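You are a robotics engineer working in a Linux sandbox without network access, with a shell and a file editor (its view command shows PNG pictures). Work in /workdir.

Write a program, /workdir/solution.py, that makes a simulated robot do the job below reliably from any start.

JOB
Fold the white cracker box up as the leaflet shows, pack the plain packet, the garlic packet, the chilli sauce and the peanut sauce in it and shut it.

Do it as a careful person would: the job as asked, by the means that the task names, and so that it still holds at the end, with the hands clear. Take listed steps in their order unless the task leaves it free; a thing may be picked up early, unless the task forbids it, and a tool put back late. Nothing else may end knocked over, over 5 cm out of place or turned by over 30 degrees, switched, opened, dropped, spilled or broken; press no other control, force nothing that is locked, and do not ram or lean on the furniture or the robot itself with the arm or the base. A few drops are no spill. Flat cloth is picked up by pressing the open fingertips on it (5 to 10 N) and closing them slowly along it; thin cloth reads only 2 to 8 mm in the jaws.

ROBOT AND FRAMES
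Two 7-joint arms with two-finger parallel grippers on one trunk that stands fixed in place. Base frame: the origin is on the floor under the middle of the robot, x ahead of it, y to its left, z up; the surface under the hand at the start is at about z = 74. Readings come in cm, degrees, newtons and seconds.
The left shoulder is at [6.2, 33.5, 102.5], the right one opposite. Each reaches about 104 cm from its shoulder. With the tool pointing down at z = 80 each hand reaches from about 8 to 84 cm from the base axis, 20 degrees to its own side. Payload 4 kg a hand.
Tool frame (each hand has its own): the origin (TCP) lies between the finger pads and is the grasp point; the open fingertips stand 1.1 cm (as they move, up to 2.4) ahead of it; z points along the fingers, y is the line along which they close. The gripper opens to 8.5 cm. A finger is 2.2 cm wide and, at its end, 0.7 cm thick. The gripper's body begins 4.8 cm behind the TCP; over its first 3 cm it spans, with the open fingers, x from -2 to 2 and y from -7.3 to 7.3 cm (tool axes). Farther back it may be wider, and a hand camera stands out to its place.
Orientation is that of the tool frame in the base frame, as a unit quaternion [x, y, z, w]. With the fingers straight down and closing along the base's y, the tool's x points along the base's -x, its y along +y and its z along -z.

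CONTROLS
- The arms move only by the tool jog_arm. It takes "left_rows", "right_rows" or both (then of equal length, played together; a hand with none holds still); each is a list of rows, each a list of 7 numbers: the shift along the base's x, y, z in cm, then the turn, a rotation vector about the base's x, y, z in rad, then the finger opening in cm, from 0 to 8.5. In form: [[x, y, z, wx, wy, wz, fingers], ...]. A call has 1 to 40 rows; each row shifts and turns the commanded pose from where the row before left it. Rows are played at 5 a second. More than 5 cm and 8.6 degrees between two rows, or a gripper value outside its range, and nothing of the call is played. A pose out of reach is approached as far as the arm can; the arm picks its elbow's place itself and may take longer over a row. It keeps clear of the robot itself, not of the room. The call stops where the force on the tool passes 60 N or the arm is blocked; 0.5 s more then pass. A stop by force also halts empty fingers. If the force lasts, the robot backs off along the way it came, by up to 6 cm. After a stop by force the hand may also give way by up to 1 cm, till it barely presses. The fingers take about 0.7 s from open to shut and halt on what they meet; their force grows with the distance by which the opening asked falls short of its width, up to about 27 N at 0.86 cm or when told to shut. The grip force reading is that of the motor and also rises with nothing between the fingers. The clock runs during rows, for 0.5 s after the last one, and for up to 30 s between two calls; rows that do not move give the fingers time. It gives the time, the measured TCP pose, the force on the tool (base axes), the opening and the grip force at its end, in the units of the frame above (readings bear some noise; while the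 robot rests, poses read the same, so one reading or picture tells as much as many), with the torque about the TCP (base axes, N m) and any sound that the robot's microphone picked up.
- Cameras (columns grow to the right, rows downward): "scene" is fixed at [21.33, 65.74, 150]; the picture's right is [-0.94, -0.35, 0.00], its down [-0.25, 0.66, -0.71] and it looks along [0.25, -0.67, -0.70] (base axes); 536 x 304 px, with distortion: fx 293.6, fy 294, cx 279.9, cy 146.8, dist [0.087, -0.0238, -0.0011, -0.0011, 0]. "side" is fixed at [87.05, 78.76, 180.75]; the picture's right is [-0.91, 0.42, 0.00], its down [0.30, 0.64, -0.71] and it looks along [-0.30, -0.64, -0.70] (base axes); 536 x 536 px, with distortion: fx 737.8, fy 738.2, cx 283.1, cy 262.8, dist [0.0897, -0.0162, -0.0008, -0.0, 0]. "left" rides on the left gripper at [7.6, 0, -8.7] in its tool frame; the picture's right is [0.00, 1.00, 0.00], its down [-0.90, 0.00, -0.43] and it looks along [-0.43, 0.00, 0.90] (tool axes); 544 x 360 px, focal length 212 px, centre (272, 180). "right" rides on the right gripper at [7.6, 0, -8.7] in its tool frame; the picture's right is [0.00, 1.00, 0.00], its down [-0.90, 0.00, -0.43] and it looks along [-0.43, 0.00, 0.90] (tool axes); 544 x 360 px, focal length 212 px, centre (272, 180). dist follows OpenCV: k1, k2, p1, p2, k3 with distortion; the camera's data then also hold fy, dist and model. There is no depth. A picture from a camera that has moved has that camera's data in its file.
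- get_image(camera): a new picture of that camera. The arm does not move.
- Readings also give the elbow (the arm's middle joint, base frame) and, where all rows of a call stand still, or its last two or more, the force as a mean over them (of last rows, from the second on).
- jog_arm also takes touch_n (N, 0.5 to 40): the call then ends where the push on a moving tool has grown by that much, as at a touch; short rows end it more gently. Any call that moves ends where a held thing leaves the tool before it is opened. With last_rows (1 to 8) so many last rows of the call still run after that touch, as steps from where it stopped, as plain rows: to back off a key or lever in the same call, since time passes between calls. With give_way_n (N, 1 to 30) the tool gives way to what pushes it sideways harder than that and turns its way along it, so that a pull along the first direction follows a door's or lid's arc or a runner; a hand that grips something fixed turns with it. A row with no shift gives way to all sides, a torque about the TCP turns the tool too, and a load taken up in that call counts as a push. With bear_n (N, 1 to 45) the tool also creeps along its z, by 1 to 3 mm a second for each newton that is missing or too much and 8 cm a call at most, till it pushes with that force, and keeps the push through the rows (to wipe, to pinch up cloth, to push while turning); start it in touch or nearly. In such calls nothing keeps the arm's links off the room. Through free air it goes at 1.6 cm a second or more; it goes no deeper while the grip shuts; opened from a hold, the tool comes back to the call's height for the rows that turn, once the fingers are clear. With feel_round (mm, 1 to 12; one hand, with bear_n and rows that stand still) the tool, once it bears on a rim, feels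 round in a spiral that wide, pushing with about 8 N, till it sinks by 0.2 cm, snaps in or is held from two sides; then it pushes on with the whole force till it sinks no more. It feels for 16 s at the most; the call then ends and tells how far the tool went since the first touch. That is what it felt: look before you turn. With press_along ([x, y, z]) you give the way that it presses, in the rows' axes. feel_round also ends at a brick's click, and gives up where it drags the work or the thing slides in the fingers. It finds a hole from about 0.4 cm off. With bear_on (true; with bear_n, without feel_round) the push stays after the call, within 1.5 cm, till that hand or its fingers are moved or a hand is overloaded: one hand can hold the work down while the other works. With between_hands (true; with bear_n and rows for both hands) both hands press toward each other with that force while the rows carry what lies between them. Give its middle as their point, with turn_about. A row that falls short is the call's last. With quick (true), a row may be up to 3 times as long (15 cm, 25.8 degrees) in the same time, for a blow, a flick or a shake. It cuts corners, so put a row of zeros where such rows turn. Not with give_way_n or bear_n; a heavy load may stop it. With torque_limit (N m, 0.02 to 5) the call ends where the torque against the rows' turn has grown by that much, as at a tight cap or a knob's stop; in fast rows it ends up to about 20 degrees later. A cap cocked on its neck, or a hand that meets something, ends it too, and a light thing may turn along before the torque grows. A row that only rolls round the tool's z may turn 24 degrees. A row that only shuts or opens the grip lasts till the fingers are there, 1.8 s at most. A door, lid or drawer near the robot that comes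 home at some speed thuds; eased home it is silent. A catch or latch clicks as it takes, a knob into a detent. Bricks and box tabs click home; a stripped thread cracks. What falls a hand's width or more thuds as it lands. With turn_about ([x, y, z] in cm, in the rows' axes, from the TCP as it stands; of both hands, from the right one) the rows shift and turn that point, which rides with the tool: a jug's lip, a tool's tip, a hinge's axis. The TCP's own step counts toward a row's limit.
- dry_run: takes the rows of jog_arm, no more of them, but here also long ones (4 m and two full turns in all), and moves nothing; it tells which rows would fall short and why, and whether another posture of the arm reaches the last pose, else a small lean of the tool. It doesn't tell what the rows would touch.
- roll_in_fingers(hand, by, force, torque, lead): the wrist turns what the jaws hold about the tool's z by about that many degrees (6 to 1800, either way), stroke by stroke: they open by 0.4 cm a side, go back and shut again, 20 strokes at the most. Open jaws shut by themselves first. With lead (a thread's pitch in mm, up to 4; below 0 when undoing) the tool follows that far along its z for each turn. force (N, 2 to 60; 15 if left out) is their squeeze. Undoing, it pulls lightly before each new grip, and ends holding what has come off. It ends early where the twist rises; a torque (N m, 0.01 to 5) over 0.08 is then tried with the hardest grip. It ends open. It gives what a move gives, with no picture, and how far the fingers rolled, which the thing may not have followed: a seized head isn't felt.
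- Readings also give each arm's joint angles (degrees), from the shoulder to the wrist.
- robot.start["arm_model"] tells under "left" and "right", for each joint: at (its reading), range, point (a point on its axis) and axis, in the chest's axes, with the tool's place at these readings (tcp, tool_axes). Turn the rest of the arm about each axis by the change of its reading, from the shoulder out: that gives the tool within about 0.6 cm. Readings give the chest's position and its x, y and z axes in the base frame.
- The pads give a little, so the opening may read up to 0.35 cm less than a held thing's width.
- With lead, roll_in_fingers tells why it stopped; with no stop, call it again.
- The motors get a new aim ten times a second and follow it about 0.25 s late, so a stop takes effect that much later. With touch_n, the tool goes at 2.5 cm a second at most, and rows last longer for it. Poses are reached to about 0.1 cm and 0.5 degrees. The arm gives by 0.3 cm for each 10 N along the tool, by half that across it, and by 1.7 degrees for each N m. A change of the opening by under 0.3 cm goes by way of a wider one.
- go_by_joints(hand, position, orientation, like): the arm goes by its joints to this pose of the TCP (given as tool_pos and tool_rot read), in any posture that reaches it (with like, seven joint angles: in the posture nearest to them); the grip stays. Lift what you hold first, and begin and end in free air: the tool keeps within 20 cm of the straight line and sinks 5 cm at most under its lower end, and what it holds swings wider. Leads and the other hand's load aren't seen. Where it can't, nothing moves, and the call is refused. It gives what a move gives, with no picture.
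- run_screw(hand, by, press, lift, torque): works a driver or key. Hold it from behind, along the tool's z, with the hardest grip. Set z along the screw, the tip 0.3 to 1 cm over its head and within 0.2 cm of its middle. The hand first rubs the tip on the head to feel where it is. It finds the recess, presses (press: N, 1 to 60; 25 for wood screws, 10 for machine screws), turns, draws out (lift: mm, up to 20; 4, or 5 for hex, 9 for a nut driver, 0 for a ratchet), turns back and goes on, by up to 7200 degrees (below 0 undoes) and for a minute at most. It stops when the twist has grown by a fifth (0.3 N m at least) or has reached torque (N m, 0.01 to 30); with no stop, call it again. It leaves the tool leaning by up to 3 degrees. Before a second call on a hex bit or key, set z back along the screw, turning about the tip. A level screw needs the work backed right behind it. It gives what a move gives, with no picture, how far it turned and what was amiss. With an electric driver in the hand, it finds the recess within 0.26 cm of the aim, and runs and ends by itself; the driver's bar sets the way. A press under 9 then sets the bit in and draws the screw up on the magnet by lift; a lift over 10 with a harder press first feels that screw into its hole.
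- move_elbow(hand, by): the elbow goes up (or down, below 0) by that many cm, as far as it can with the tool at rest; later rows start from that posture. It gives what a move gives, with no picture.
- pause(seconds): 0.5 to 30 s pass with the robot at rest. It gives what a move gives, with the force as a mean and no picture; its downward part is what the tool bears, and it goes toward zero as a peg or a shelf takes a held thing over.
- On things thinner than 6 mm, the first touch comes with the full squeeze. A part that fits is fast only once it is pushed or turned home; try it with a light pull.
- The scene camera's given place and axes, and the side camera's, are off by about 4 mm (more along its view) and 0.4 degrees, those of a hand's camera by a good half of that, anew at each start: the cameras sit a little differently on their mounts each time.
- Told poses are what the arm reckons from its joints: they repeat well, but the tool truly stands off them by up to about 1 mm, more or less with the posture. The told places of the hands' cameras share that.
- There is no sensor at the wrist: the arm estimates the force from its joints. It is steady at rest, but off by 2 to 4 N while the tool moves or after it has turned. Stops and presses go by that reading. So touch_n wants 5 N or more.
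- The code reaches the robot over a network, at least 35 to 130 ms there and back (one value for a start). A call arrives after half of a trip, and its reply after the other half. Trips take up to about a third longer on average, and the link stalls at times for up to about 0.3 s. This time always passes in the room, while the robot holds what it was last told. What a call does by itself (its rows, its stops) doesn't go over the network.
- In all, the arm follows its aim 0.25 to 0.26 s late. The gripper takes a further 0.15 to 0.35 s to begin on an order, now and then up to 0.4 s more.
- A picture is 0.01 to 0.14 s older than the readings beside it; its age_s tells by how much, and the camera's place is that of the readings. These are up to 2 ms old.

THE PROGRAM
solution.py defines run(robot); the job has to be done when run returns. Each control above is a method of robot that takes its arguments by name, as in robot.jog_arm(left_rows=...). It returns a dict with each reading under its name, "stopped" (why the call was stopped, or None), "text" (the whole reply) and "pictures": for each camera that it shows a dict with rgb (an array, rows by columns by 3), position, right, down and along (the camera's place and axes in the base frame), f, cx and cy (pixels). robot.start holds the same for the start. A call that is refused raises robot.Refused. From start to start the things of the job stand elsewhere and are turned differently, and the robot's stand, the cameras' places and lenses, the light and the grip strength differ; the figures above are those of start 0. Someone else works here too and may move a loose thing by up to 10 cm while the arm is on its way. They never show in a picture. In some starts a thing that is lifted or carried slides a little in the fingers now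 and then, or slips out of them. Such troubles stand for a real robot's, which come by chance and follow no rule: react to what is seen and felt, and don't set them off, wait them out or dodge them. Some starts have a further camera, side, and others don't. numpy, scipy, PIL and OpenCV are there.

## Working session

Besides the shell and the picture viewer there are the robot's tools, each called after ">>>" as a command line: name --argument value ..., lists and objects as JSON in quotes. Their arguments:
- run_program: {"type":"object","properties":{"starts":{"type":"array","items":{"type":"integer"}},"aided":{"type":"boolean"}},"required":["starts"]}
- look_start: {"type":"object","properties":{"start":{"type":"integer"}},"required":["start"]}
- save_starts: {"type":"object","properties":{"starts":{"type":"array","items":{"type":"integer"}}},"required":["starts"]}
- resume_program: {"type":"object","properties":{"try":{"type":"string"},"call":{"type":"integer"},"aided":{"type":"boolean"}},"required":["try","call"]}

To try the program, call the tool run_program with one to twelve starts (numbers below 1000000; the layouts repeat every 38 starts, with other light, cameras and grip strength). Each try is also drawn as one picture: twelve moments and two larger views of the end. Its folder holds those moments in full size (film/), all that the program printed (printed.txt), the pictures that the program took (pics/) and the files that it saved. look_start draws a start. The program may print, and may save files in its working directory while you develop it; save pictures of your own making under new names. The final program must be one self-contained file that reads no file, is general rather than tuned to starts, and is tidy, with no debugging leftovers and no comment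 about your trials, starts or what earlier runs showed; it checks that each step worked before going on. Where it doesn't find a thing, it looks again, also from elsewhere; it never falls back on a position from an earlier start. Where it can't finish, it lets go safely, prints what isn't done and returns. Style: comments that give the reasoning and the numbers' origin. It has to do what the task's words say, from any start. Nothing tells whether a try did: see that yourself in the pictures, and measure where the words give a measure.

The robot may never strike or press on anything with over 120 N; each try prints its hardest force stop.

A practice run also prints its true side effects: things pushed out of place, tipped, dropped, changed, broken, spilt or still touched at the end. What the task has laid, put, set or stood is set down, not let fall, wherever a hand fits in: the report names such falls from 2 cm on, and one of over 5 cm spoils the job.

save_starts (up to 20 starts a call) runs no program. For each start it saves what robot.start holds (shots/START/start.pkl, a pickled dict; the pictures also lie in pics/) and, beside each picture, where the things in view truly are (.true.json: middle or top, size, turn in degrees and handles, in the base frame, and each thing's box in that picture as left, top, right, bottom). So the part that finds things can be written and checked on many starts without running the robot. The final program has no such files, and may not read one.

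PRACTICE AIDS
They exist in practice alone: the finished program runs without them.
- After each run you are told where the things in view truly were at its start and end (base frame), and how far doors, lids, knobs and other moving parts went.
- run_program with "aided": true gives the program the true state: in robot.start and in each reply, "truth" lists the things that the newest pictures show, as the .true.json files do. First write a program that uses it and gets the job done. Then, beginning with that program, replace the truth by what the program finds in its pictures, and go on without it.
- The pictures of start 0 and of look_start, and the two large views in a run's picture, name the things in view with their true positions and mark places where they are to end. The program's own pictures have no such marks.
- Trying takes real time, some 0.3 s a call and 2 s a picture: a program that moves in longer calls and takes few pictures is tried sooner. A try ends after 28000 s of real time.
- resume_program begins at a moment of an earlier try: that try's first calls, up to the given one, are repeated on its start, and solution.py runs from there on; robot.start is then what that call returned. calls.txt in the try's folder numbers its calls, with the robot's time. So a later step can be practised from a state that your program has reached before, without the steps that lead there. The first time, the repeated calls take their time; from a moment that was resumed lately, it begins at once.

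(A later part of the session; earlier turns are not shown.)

>>> run_program --starts '[0,12,21]' --aided true

```text
start 0: the program ran to its end; ended at 60 s after 31 calls; force stops 0; side effects: order box is still touched; picture: runs/043_start0/film.png
truly, at the start (base frame, cm): white cracker box middle [42.6, 1.0, 74.1], turned 7.0 degrees; plain packet middle [37.1, -39.3, 75.7], turned -35.0 degrees; white cracker box inside top [42.6, 1.2, 74.3], turned 7.0 degrees; garlic packet middle [51.4, -29.9, 75.7], turned 180.0 degrees; chilli sauce middle [38.8, -28.4, 75.7], turned 44.0 degrees; peanut sauce middle [59.7, -17.4, 75.7], turned 169.0 degrees; white cracker box left side middle [30.6, -0.6, 74.1], turned to -0.0 degrees (shut 90.0, open 0.0); white cracker box back wall middle [41.2, 11.5, 74.1], turned to -0.0 degrees (shut 90.0, open 0.0); white cracker box left back ear middle [29.3, 9.9, 74.1], turned to 0.0 degrees (shut 90.0, open 0.0); white cracker box front wall middle [44.0, -9.5, 74.1], turned to -0.0 degrees (shut 90.0, open 0.0); white cracker box left front ear middle [32.0, -11.2, 74.1], turned to -0.0 degrees (shut 90.0, open 0.0); white cracker box wall top middle [44.3, -12.2, 74.1], turned to -0.0 degrees (shut 90.0, open 0.0); white cracker box right side middle [54.6, 2.5, 74.1], turned to 0.0 degrees (shut 90.0, open 0.0); white cracker box lid middle [39.9, 21.4, 74.1], turned to -0.0 degrees (shut 90.0, open 0.0); white cracker box right back ear middle [53.2, 13.0, 74.1], turned to 0.0 degrees (shut 90.0, open 0.0); white cracker box left lid wing middle [28.9, 20.3, 74.1], turned to 0.0 degrees (shut 90.0, open 0.0)
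truly, at the end (base frame, cm): white cracker box middle [42.6, 1.0, 74.1], turned 7.0 degrees; plain packet middle [37.1, -39.3, 75.7], turned -35.0 degrees; white cracker box inside top [42.6, 1.2, 74.3], turned 7.0 degrees; garlic packet middle [51.4, -29.9, 75.7], turned 180.0 degrees; chilli sauce middle [38.8, -28.4, 75.7], turned 44.0 degrees; peanut sauce middle [59.7, -17.4, 75.7], turned 169.0 degrees; white cracker box front wall middle [44.0, -9.5, 74.1], turned to 0.0 degrees (shut 90.0, open 0.0); white cracker box wall top middle [44.3, -12.2, 74.2], turned to -0.0 degrees (shut 90.0, open 0.0); white cracker box left side middle [30.6, -0.6, 74.1], turned to 0.0 degrees (shut 90.0, open 0.0); white cracker box right side middle [54.6, 2.5, 74.1], turned to 0.0 degrees (shut 90.0, open 0.0); white cracker box inner wall middle [44.7, -14.9, 74.2], turned to -0.0 degrees (shut 90.0, open 0.0); white cracker box back wall middle [41.2, 11.5, 74.1], turned to 0.0 degrees (shut 90.0, open 0.0); white cracker box left front ear middle [32.0, -11.2, 74.2], turned to 0.0 degrees (shut 90.0, open 0.0); white cracker box right front ear middle [55.9, -8.1, 74.2], turned to 0.0 degrees (shut 90.0, open 0.0); white cracker box left back ear middle [29.3, 9.9, 74.2], turned to 0.0 degrees (shut 90.0, open 0.0); white cracker box right back ear middle [53.2, 13.0, 74.1], turned to 0.0 degrees (shut 90.0, open 0.0)
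truly, parts that move: white cracker box left side turns from 90 (shut) to 0 (open) degrees: -0 at the start, -0 to -0 on the way, 0 at the end; white cracker box back wall turns from 90 (shut) to 0 (open) degrees: -0 at the start, -0 to -0 on the way, 0 at the end; white cracker box left back ear turns from 90 (shut) to 0 (open) degrees: 0 at the start, 0 to 0 on the way, 0 at the end; white cracker box front wall turns from 90 (shut) to 0 (open) degrees: -0 at the start, -0 to -0 on the way, 0 at the end; white cracker box left front ear turns from 90 (shut) to 0 (open) degrees: -0 at the start, -0 to -0 on the way, 0 at the end; white cracker box wall top turns from 90 (shut) to 0 (open) degrees: -0 at the start, -0 to -0 on the way, -0 at the end; white cracker box right side turns from 90 (shut) to 0 (open) degrees: 0 at the start, 0 to 0 on the way, 0 at the end; white cracker box lid turns from 90 (shut) to 0 (open) degrees: -0 at the start, -0 to -0 on the way, -0 at the end

start 12: the program ran to its end; ended at 57 s after 31 calls; force stops 0; side effects: order box is still touched; picture: runs/043_start12/film.png
truly, at the start (base frame, cm): white cracker box middle [58.5, -13.2, 74.1], turned -28.0 degrees; plain packet middle [74.4, -34.4, 75.7], turned 90.0 degrees; white cracker box inside top [58.6, -13.1, 74.3], turned -28.0 degrees; garlic packet middle [68.0, -46.0, 75.7], turned 140.0 degrees; chilli sauce middle [56.4, -43.5, 75.7], turned -22.0 degrees; peanut sauce middle [45.2, -39.9, 75.7], turned -159.0 degrees; white cracker box left side middle [47.9, -7.6, 74.1], turned to 0.0 degrees (shut 90.0, open 0.0); white cracker box left front ear middle [42.9, -17.1, 74.1], turned to -0.0 degrees (shut 90.0, open 0.0); white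 cracker box left back ear middle [52.8, 1.7, 74.1], turned to 0.0 degrees (shut 90.0, open 0.0); white cracker box front wall middle [53.6, -22.6, 74.1], turned to -0.0 degrees (shut 90.0, open 0.0); white cracker box inner wall middle [51.0, -27.4, 74.1], turned to 0.0 degrees (shut 90.0, open 0.0); white cracker box wall top middle [52.3, -25.0, 74.1], turned to -0.0 degrees (shut 90.0, open 0.0); white cracker box left lid wing middle [58.5, 10.4, 74.1], turned to 0.0 degrees (shut 90.0, open 0.0); white cracker box back wall middle [63.5, -3.9, 74.1], turned to -0.0 degrees (shut 90.0, open 0.0); slotted post middle [48.5, 29.2, 82.0], turned -90.0 degrees; white cracker box lid middle [68.2, 5.0, 74.1], turned to 0.0 degrees (shut 90.0, open 0.0)
truly, at the end (base frame, cm): white cracker box middle [58.5, -13.2, 74.1], turned -28.0 degrees; plain packet middle [74.4, -34.4, 75.7], turned 90.0 degrees; white cracker box inside top [58.6, -13.1, 74.3], turned -28.0 degrees; garlic packet middle [68.0, -46.0, 75.7], turned 140.0 degrees; chilli sauce middle [56.4, -43.5, 75.7], turned -22.0 degrees; peanut sauce middle [45.2, -39.9, 75.7], turned -159.0 degrees; white cracker box front wall middle [53.6, -22.6, 74.1], turned to 0.0 degrees (shut 90.0, open 0.0); white cracker box wall top middle [52.3, -25.0, 74.1], turned to -0.0 degrees (shut 90.0, open 0.0); white cracker box left side middle [47.9, -7.6, 74.1], turned to 0.0 degrees (shut 90.0, open 0.0); white cracker box right side middle [69.2, -18.9, 74.1], turned to 0.0 degrees (shut 90.0, open 0.0); white cracker box inner wall middle [51.1, -27.4, 74.2], turned to -0.0 degrees (shut 90.0, open 0.0); white cracker box back wall middle [63.5, -3.9, 74.1], turned to 0.0 degrees (shut 90.0, open 0.0); white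 cracker box left front ear middle [42.9, -17.1, 74.2], turned to 0.0 degrees (shut 90.0, open 0.0); white cracker box right front ear middle [64.2, -28.4, 74.2], turned to 0.0 degrees (shut 90.0, open 0.0); white cracker box left back ear middle [52.8, 1.7, 74.1], turned to 0.0 degrees (shut 90.0, open 0.0); white cracker box right back ear middle [74.1, -9.6, 74.1], turned to 0.0 degrees (shut 90.0, open 0.0)
truly, parts that move: white cracker box left side turns from 90 (shut) to 0 (open) degrees: 0 at the start, 0 to 0 on the way, 0 at the end; white cracker box left front ear turns from 90 (shut) to 0 (open) degrees: -0 at the start, -0 to -0 on the way, 0 at the end; white cracker box left back ear turns from 90 (shut) to 0 (open) degrees: 0 at the start, 0 to 0 on the way, 0 at the end; white cracker box front wall turns from 90 (shut) to 0 (open) degrees: -0 at the start, -0 to -0 on the way, 0 at the end; white cracker box inner wall turns from 90 (shut) to 0 (open) degrees: 0 at the start, 0 to 0 on the way, -0 at the end; white cracker box wall top turns from 90 (shut) to 0 (open) degrees: -0 at the start, -0 to -0 on the way, -0 at the end; white cracker box left lid wing turns from 90 (shut) to 0 (open) degrees: 0 at the start, 0 to 0 on the way, 0 at the end; white cracker box back wall turns from 90 (shut) to 0 (open) degrees: -0 at the start, -0 to -0 on the way, 0 at the end

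start 21: the program ran to its end; ended at 60 s after 32 calls; force stops 0; side effects: order box is still touched; picture: runs/043_start21/film.png
truly, at the start (base frame, cm): white cracker box middle [45.3, 3.3, 74.1], turned 27.0 degrees; plain packet middle [39.3, -21.4, 75.7], turned 100.0 degrees; white cracker box inside top [45.2, 3.5, 74.3], turned 27.0 degrees; garlic packet middle [53.8, -23.9, 75.7], turned -128.0 degrees; chilli sauce middle [55.1, -36.2, 75.7], turned -131.0 degrees; peanut sauce middle [37.9, -40.2, 75.7], turned 64.0 degrees; white cracker box left side middle [34.5, -2.2, 74.1], turned to 0.0 degrees (shut 90.0, open 0.0); white cracker box left back ear middle [29.7, 7.2, 74.1], turned to 0.0 degrees (shut 90.0, open 0.0); white cracker box back wall middle [40.4, 12.8, 74.1], turned to -0.0 degrees (shut 90.0, open 0.0); white cracker box left front ear middle [39.4, -11.7, 74.1], turned to -0.0 degrees (shut 90.0, open 0.0); white cracker box front wall middle [50.1, -6.1, 74.1], turned to -0.0 degrees (shut 90.0, open 0.0); white cracker box wall top middle [51.3, -8.5, 74.1], turned to -0.0 degrees (shut 90.0, open 0.0); white cracker box inner wall middle [52.5, -10.9, 74.1], turned to -0.0 degrees (shut 90.0, open 0.0); white cracker box left lid wing middle [25.9, 16.9, 74.1], turned to 0.0 degrees (shut 90.0, open 0.0); white cracker box right side middle [56.0, 8.8, 74.1], turned to 0.0 degrees (shut 90.0, open 0.0); white cracker box lid middle [35.8, 21.7, 74.1], turned to -0.0 degrees (shut 90.0, open 0.0)
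truly, at the end (base frame, cm): white cracker box middle [45.2, 3.3, 74.1], turned 27.0 degrees; plain packet middle [39.3, -21.4, 75.7], turned 100.0 degrees; white cracker box inside top [45.2, 3.5, 74.3], turned 27.0 degrees; garlic packet middle [53.8, -23.9, 75.7], turned -128.0 degrees; chilli sauce middle [55.1, -36.2, 75.7], turned -131.0 degrees; peanut sauce middle [37.9, -40.2, 75.7], turned 64.0 degrees; white cracker box front wall middle [50.1, -6.1, 74.1], turned to 0.0 degrees (shut 90.0, open 0.0); white cracker box wall top middle [51.3, -8.5, 74.1], turned to -0.0 degrees (shut 90.0, open 0.0); white cracker box left side middle [34.5, -2.2, 74.1], turned to 0.0 degrees (shut 90.0, open 0.0); white cracker box right side middle [56.0, 8.8, 74.1], turned to 0.0 degrees (shut 90.0, open 0.0); white cracker box inner wall middle [52.5, -10.9, 74.2], turned to -0.0 degrees (shut 90.0, open 0.0); white cracker box back wall middle [40.4, 12.8, 74.1], turned to 0.0 degrees (shut 90.0, open 0.0); white cracker box left front ear middle [39.4, -11.7, 74.2], turned to 0.0 degrees (shut 90.0, open 0.0); white cracker box right front ear middle [60.9, -0.7, 74.2], turned to 0.0 degrees (shut 90.0, open 0.0); white cracker box left back ear middle [29.7, 7.2, 74.1], turned to 0.0 degrees (shut 90.0, open 0.0); white cracker box right back ear middle [51.2, 18.2, 74.1], turned to 0.0 degrees (shut 90.0, open 0.0)
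truly, parts that move: white cracker box left side turns from 90 (shut) to 0 (open) degrees: 0 at the start, 0 to 0 on the way, 0 at the end; white cracker box left back ear turns from 90 (shut) to 0 (open) degrees: 0 at the start, 0 to 0 on the way, 0 at the end; white cracker box back wall turns from 90 (shut) to 0 (open) degrees: -0 at the start, -0 to -0 on the way, 0 at the end; white cracker box left front ear turns from 90 (shut) to 0 (open) degrees: -0 at the start, -0 to -0 on the way, 0 at the end; white cracker box front wall turns from 90 (shut) to 0 (open) degrees: -0 at the start, -0 to -0 on the way, 0 at the end; white cracker box wall top turns from 90 (shut) to 0 (open) degrees: -0 at the start, -0 to -0 on the way, -0 at the end; white cracker box inner wall turns from 90 (shut) to 0 (open) degrees: -0 at the start, -0 to -0 on the way, -0 at the end; white cracker box left lid wing turns from 90 (shut) to 0 (open) degrees: 0 at the start, 0 to 0 on the way, 0 at the end
```

```bash
cd /workdir && ls && ls runs | tail -8 && for d in runs/043_start*; do echo == $d; cat $d/log.txt | cut -c1-220 | tail -30; done
```

```text
__pycache__
build
dev
dv
lg
mk
pics
pv
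runs
shots
solution.py
src
start0
tools
view
041_start33
042_start0
042_start12
042_start21
042_start33
043_start0
043_start12
043_start21
== runs/043_start0
20 survey t=41 42.6,0.9,7.2 e(-0.0,-0.1,0.2) table 29.6,-48.9,0.2 goods 4 
== survey call 20
24 look r e(0.0,-0.0,-0.2) 125/142  
31 pin TROUBLE the box could not be held down
31 sides TROUBLE the box could not be held down
GAVE UP the box could not be held down
== runs/043_start12
19 survey t=38 58.4,-13.2,-27.9 e(-0.1,0.0,0.1) table 39.8,-60.9,0.1 goods 4 
== survey call 19
24 look r e(-0.1,0.1,-0.1) 128/144  
31 pin TROUBLE the box could not be held down
31 sides TROUBLE the box could not be held down
GAVE UP the box could not be held down
== runs/043_start21
21 survey t=42 45.1,3.4,27.1 e(-0.2,0.1,0.1) table 29.4,-49.4,0.1 goods 4 
== survey call 21
25 look r e(-0.3,0.1,-0.3) 115/142  
32 pin TROUBLE the box could not be held down
32 sides TROUBLE the box could not be held down
GAVE UP the box could not be held down
```

```bash
cd /workdir && cat src/00_head.py src/10_model.py src/40_bench.py
```

```text
"""Fold the cracker box, pack the four goods in it and shut it.

Lengths are cm, angles degrees, forces newtons. Most places are given in the box's
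frame: the origin lies on the table under the middle of the box's floor, y points to
the lid, z up, and x to the side that is farther from the robot.
"""
import cv2
import numpy as np
from scipy.optimize import least_squares
from scipy.spatial.transform import Rotation as Rot

EX, EY, UP = np.eye(3)
DOWN = -UP
TABLE_Z = 74.0      # height of the surface under the hands, as the job states it
HANDS = ('left', 'right')


class Trouble(Exception):
    """A step did not work and could not be put right."""


def vec(*parts):
    return np.array(parts, float)


def unit(v):
    return np.asarray(v, float) / np.linalg.norm(v)


def cs(angle):
    return np.cos(np.radians(angle)), np.sin(np.radians(angle))


def wrap(angle, period=360.0):
    return (angle + period / 2) % period - period / 2


def turn(axis, angle):
    return Rot.from_rotvec(unit(axis) * np.radians(angle))


def tool(fingers, camera):
    """Orientation with the fingers along one direction and the camera towards another."""
    z = unit(fingers)
    x = unit(camera - z * (camera @ z))
    return Rot.from_matrix(np.column_stack([x, np.cross(z, x), z]))


class Frame:
    """A place and a heading on the table."""

    def __init__(self, x, y, yaw):
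        self.pose = vec(x, y, yaw)
        self.origin = vec(x, y, TABLE_Z)
        self.yaw = yaw
        self.rot = turn(UP, yaw)

    def world(self, points):
        return self.origin + self.rot.apply(points)

    def local(self, points):
        return (np.asarray(points) - self.origin) @ self.rot.as_matrix()


# ---------------------------------------------------------------------------------------
# The blank. Its measures were read off pictures of the flat card.
# ---------------------------------------------------------------------------------------

CARD = 0.3          # thickness; the creases lie at half of it
SIDE_X, SIDE_LEN = 9.65, 4.85
EAR_Y = 7.8
FRONT_Y, TOP_Y, INNER_Y, TABS_Y = -8.15, -12.97, -13.64, -18.35
BACK_Y, LID_Y, FLAP_Y, FLAP_LEN = 8.17, 12.98, 28.23, 4.05
WING_X, WING_LEN = 9.19, 4.05
WALL_TOP = 5.1      # height of the folded walls
NEAR, FAR = -1, 1   # the sign of x on the two sides of the box


def _strip(y0, half0, y1, half1):
    return [(-half0, y0), (half0, y0), (half1, y1), (-half1, y1)]


def _panels():
    """name: (parent, point on the crease, direction away from it, convex outline)"""
    panels = {
        'floor': (None, None, None, _strip(FRONT_Y, SIDE_X, BACK_Y, SIDE_X)),
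        'front': ('floor', EY * FRONT_Y, -EY, _strip(TOP_Y, 9.6, FRONT_Y, 9.6)),
        'top': ('front', EY * TOP_Y, -EY, _strip(INNER_Y, 9.45, TOP_Y, 9.45)),
        'inner': ('top', EY * INNER_Y, -EY, _strip(TABS_Y, 9.1, INNER_Y, 9.4)),
        'back': ('floor', EY * BACK_Y, EY, _strip(BACK_Y, 9.6, LID_Y, 9.6)),
        'lid': ('back', EY * LID_Y, EY, _strip(LID_Y, 9.25, FLAP_Y, 9.25)),
        'flap': ('lid', EY * FLAP_Y, EY, _strip(FLAP_Y, 8.8, FLAP_Y + FLAP_LEN, 7.6)),
    }
    for s in (NEAR, FAR):
        def mirrored(points):
            return [(s * x, y) for x, y in points]
        edge = SIDE_X + SIDE_LEN
        panels['side', s] = ('floor', EX * s * SIDE_X, EX * s, mirrored(
            [(SIDE_X, -EAR_Y), (edge, -EAR_Y), (edge, EAR_Y), (SIDE_X, EAR_Y)]))
        panels['front ear', s] = (('side', s), -EY * EAR_Y, -EY, mirrored(
            [(9.9, -EAR_Y), (14.3, -EAR_Y), (14.3, -11.9), (13.3, -13.85), (9.9, -13.85)]))
        panels['back ear', s] = (('side', s), EY * EAR_Y, EY, mirrored(
            [(9.9, EAR_Y), (14.3, EAR_Y), (14.3, 11.35), (13.3, 13.35), (9.9, 13.35)]))
        panels['tab', s] = ('inner', None, None, mirrored(
            [(3.7, TABS_Y), (6.9, TABS_Y), (6.7, TABS_Y - 0.28), (3.9, TABS_Y - 0.28)]))
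        panels['wing', s] = ('lid', EX * s * WING_X, EX * s, mirrored(
            [(WING_X, 13.4), (10.4, 13.9), (11.2, 14.6), (12.5, 16.4), (13.24, 17.9),
             (13.24, 26.1), (WING_X, 27.6)]))
    return panels


PANELS = _panels()


def card_faces(frame, angles):
    """Both faces of every panel in the base frame, for the given crease angles."""
    moved, faces = {None: (frame.rot.as_matrix(), frame.origin)}, {}
    for name, (parent, crease, outward, outline) in PANELS.items():
        rot, shift = moved[parent]
        if angles.get(name):
            fold = turn(np.cross(outward, UP), angles[name]).as_matrix()
            pivot = crease + UP * CARD / 2
            rot, shift = rot @ fold, shift + rot @ (pivot - fold @ pivot)
        moved[name] = rot, shift
        flat = np.array([[(x, y, z) for x, y in outline] for z in (0.0, CARD)])
        faces[name] = flat @ rot.T + shift
    return faces


def lid_point(back, lid, along, inside=0.0):
    """(y, z) of a point of the lid, so far from its crease and so far off its inner face."""
    (c1, s1), (c2, s2) = cs(back), cs(back + lid)
    wall = LID_Y - BACK_Y
    return (BACK_Y + wall * c1 + along * c2 - inside * s2,
            CARD / 2 + wall * s1 + along * s2 + inside * c2)




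# ---------------------------------------------------------------------------------------
# Working on the box.
# ---------------------------------------------------------------------------------------

SIDE_OF = {'left': 1, 'right': -1}      # the sign of y on which each hand stays
EASY_STRETCH = 68.0


def upright(camera):
    return tool(DOWN, camera)


def leaning(hand, angle):
    """The hand leans back to its own side, camera first, and so leaves room for the other."""
    c, s = cs(angle)
    return tool((0, -SIDE_OF[hand] * s, -c), EY * SIDE_OF[hand])


class Bench:
    """The arms and what is known of the box, with the moves that all steps share."""

    def __init__(self, robot):
        self.arms, self.table = Arms(robot), Table()
        self.frame, self.angles = None, {}
        self.springy = set()    # creases whose angles are measured anew at every look
        self.holding = None
        self.goods = {}         # name: (x, y, heading) where it was last seen on the table

    def at(self, point, rot, opening=0.0, offset=(0, 0, 0), frame=None):
        """The pose that puts the fingertips, plus an offset in tool axes, at a point."""
        frame = frame or self.frame
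        rot = frame.rot * rot
        return Pose(frame.world(point) - rot.apply(offset + UP * tips_ahead(opening)), rot, opening)

    def tip(self, hand):
        pose = self.arms.pose(hand)
        return self.frame.local(pose.position + pose.rot.apply(UP * tips_ahead(pose.opening)))

    def press(self, hand, force, direction, *path, **options):
        self.arms.press(hand, force, self.frame.rot.apply(direction), *path, **options)

    def leave(self, hand, by, opening=None):
        self.arms.leave(hand, self.frame.rot.apply(by), opening)

    def station(self, hand, point, rot, opening=0.0, then=(), frame=None):
        """Go to a place high over the table, or as near to it as the arm easily gets."""
        arms, goal = self.arms, self.at(point, rot, opening, frame=frame)
        inward = unit((arms.chain[hand].shoulder - goal.position) * (1, 1, 0))
        while arms.chain[hand].stretch(goal) > EASY_STRETCH:
            goal = goal.moved(inward)
        wrist = goal.position - goal.rot.apply(UP) * WRIST_LENGTH
        goal = goal.moved(arms.wall.rot.apply(EY) * max(0, 19 - arms.wall.local(wrist)[1]))
        rise = min(goal.position[2], TABLE_Z + 22) - arms.aim[hand].position[2]
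        if rise > 4:
            arms.jog(hand, arms.aim[hand].moved(UP * rise))
        arms.travel(hand, goal, then)

    def park(self, hand):
        rot = upright((self.frame.rot.inv() * self.arms.aim[hand].rot).apply(EX))
        self.station(hand, (-3, 18 * SIDE_OF[hand] + 2, 22), rot, self.arms.aim[hand].opening)

    def fit(self, view):
        """Update the box's pose from a view; search for it if it is not where it was."""
        frame, angles, matched, seen = fit_box([view], self.frame, self.angles, self.springy)
        if matched < 0.6 * seen:
            start, _ = search_box(view, self.frame, self.angles, np.arange(-30, 31, 3.0))
            other = fit_box([view], start, self.angles, self.springy, reaches=(16, 10, 6, 3, 3))
            if other[2] > matched + 10:
                frame, angles, matched, seen = other
        good = matched >= max(30, 0.35 * seen)
        if good:
            self.frame, self.angles = frame, angles
        return good

    def look(self, hand, *creases):
        """Find the box, from elsewhere if need be, and measure the creases just worked on."""
        home = self.arms.aim[hand]
        for shift in ((0, 0, 0), (-4, 4 * SIDE_OF[hand], 6), (-8, 0, 12)):
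            if any(shift):
                self.arms.jog(hand, home.moved(self.frame.rot.apply(shift)))
            view = self.arms.view(hand)
            if self.fit(view):
                break
        else:
            raise Trouble('the box is not to be seen')
        for name in creases:
            self.angles[name] = crease_angle(view, self.frame, self.angles, name)
            self.springy.add(name)
        if creases:
            self.fit(view)
        return view

    def survey(self):
        """Find the blank and the table, and set the hand cameras' mounts right."""
        arms = self.arms
        views = [arms.as_view(*item) for item in arms.robot.start['pictures'].items()]
        for _ in range(3):
            self.frame, score = max((search_box(view, Frame(45, 0, 0), {}, np.arange(-90, 90, 3.0))
                                     for view in views), key=lambda found: found[1])
            if score > 0.45:
                break
            for hand in HANDS:
                arms.jog(hand, arms.aim[hand].moved((2, 5 * SIDE_OF[hand] + 3, 4)))
            views = [arms.view(camera) for camera in arms.robot.start['pictures']]
        else:
            raise Trouble('the blank is not to be seen')
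        self.map_table(views)
        # The right hand starts close to the wall, where a change of posture would swing it.
        square = Frame(*self.frame.origin[:2], self.table.frame.yaw)
        self.station('left', (-3, 22, 30), upright(-EX), 8.5, frame=square)
        arms.jog('right', Pose((42, -20, TABLE_Z + 30), arms.aim['right'].rot, 8.5))
        # Seen with the camera on two different sides, a mount's error and the blank's pose
        # can be told apart.
        views = []
        for hand, y, cameras in (('left', 8, (-EY, -EX)), ('right', -3, (EX, -EY))):
            for camera in cameras:
                self.station(hand, (-1, y, 29), upright(camera), 8.5, frame=square)
                views.append(arms.view(hand))
            if hand == 'left':
                self.map_table(views)
                lid = self.table.frame.local(self.frame.world(EY * FLAP_Y))
                self.station(hand, (19, lid[1], 29), upright(-EX), 8.5, frame=self.table.frame)
                racks = arms.view(hand)
        if not self.fit(views[-1]):
            self.look('right')
        # Were the blank moved meanwhile, the earlier views would not show it at its place.
        same = [view for view in views + [racks]
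                if np.abs(fit_box([view], self.frame, {})[0].pose - self.frame.pose).max() < 1.2]
        self.frame = fit_box(same, self.frame, {}, calibrate=True)[0]
        self.table.add(racks, self.frame, over_racks=True)
        self.map_table(views[2:] + [arms.view('scene')])
        self.map_table(self.seek(PACKETS + CUPS))

    def map_table(self, views):
        for view in views:
            self.table.add(view, self.frame)
        self.table.find_borders(self.frame)
        self.arms.wall = self.table.frame

    def seek(self, names):
        """Look over the table's right part from one place after another till all are seen."""
        views, missing = [], set(names)
        for x, y in ((24, 21), (38, 24), (12, 24), (26, 38), (20, 58)):
            self.station('right', (x, y, 29), upright(-EY), 8.5, frame=self.table.frame)
            views.append(self.arms.view('right'))
            found = find_goods(views[-1], self.table.colour['right'],
                               self.arms.pose('right').position, 34)
            self.goods.update((name, found[name]) for name in missing & set(found))
            missing -= set(found)
            if not missing:
                break
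        return views

    def hold(self, hand, x, y, against=(0, 0, 0)):
        """Pin the card with one fingertip. Friction is about 0.3, so it takes 43 N, slanted
        against the push to come, to bear the 21 N that lift an edge."""
        rot, push = leaning(hand, 30), unit(DOWN + 0.4 * np.asarray(against))
        self.release()
        if np.linalg.norm(self.tip(hand) - (x, y, 3)) > 5:
            self.station(hand, (x - 1, y + 9 * SIDE_OF[hand], 18), rot,
                         then=[self.at((x, y, 1), rot)])
            self.look(hand)
        self.pin(hand, 43, push, self.at((x, y + 2 * SIDE_OF[hand], 5.5), rot),
                 self.at(vec(x, y, 0.85) - 0.4 * push, rot))

    def pin(self, hand, force, push, *path):
        """Go down a path that ends 0.4 short of the card, and lean on it by the arm's own spring
        of about 35 N per cm. Unlike a regulated push, that stays steady while the card is worked."""
        arms, push = self.arms, self.frame.rot.apply(push)
        arms.jog(hand, *path, still=1)
        self.holding, deeper = hand, 0.4 + 0.6 * force / 35
        for _ in range(6):
            arms.jog(hand, arms.aim[hand].moved(push * deeper), step=0.4, still=2)
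            deeper = (force + arms.force(hand) @ push) / 40
            if abs(deeper) < 0.06:
                return
        raise Trouble('the box could not be held down')

    def release(self):
        if self.holding:
            self.arms.jog(self.holding, self.arms.aim[self.holding].moved(UP * 5))
            self.holding = None

    def best_place(self, spots, reaches, from_wall):
        """The pose for the box that leaves room at the spots (x, y, room) where fingers will
        go and has the wrists' places (hand, x, y) neither too far from the shoulder nor too near."""
        room = self.table.room([outline(*item) for item in self.goods.items()])
        table, square = self.table.frame, self.table.frame.yaw
        rim = self.frame.local(rim_points(card_faces(self.frame, self.angles))[0, ::3])
        spots, (hands, *targets) = np.array(spots, float), zip(*reaches)
        shoulders = np.array([self.arms.chain[hand].shoulder[:2] for hand in hands])
        shifts = np.stack(np.meshgrid(*[np.arange(-16, 16.1)] * 2), -1).reshape(-1, 1, 2)

        def places(points, yaw, share=1.0):
            rot = turn(UP, self.frame.yaw + share * (yaw - self.frame.yaw)).as_matrix()[:2, :2]
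            return self.frame.origin[:2] + share * shifts + points[:, :2] @ rot.T

        def on_table(points):
            return (points - table.origin[:2]) @ table.rot.as_matrix()[:2, :2]

        def lack(have, want):
            return (np.clip(want - have, 0, None) ** 2).sum(1)
        best, least = None, np.inf
        for yaw in [self.frame.yaw, *(square + np.arange(-20, 21, 4))]:
            # The floor's near edge, and the lid's, stay on the table.
            support = on_table(places(np.array([(-9.6, -8), (-9.6, 8), (-8, 26)]), yaw))[..., 0]
            reach = np.linalg.norm(places(np.array(targets).T, yaw) - shoulders, axis=2)
            cost = (sum(lack(room(places(rim, yaw, share)).min(1)[:, None], 1.0) * 20
                        for share in (0.3, 0.65, 1.0))
                    + 2 * lack(room(places(spots, yaw)), spots[:, 2]) + 2 * lack(support, 1.5)
                    + lack(-reach, -64) / 15 + 5 * lack(-reach, -70)
                    + lack(reach, 33) / 10 + 5 * lack(reach, 28)
                    + lack(on_table(places(np.zeros((1, 2)), yaw))[..., 1], from_wall) / 10
                    + ((yaw - square) / 10) ** 2 + np.linalg.norm(shifts[:, 0], axis=1) / 10)
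            if yaw == self.frame.yaw:
                cost[len(cost) // 2] -= 1.5     # staying saves a grip
            if cost.min() < least:
                best = Frame(*(self.frame.origin[:2] + shifts[cost.argmin(), 0]), yaw)
                least = cost.min()
        return best

    def drag(self, hand, spot, camera, goal):
        """Slide the box to a pose by one of its walls."""
        arms, rot = self.arms, upright(camera)
        lookout = vec(spot[0] / 2, spot[1] / 2, 22)
        for _ in range(3):
            if (np.abs(goal.pose - self.frame.pose) < (1.5, 1.5, 3)).all():
                return
            self.release()
            self.park(HANDS[hand == 'left'])
            self.station(hand, lookout, rot, then=[self.at(spot, rot, frame=f)
                                                   for f in (self.frame, goal)])
            self.look(hand)
            arms.jog(hand, self.at(spot + UP * 6, rot, 3.5), self.at(spot, rot, 3.5))
            arms.jog(hand, self.at(spot, rot), still=3)
            way = [Frame(*pose) for pose in np.linspace(self.frame.pose, goal.pose, 6)[1:]]
            try:
                arms.jog(hand, *(self.at(spot + UP * 0.1, rot, frame=f) for f in way),
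                         step=1.2, swing=3)
            except Trouble:
                pass    # the look below tells how far the box came
            self.frame = goal
            arms.jog(hand, arms.aim[hand].moved(opening=3.5), still=3)
            arms.jog(hand, arms.aim[hand].moved(UP * 7), self.at(lookout, rot))
            self.look(hand)
```

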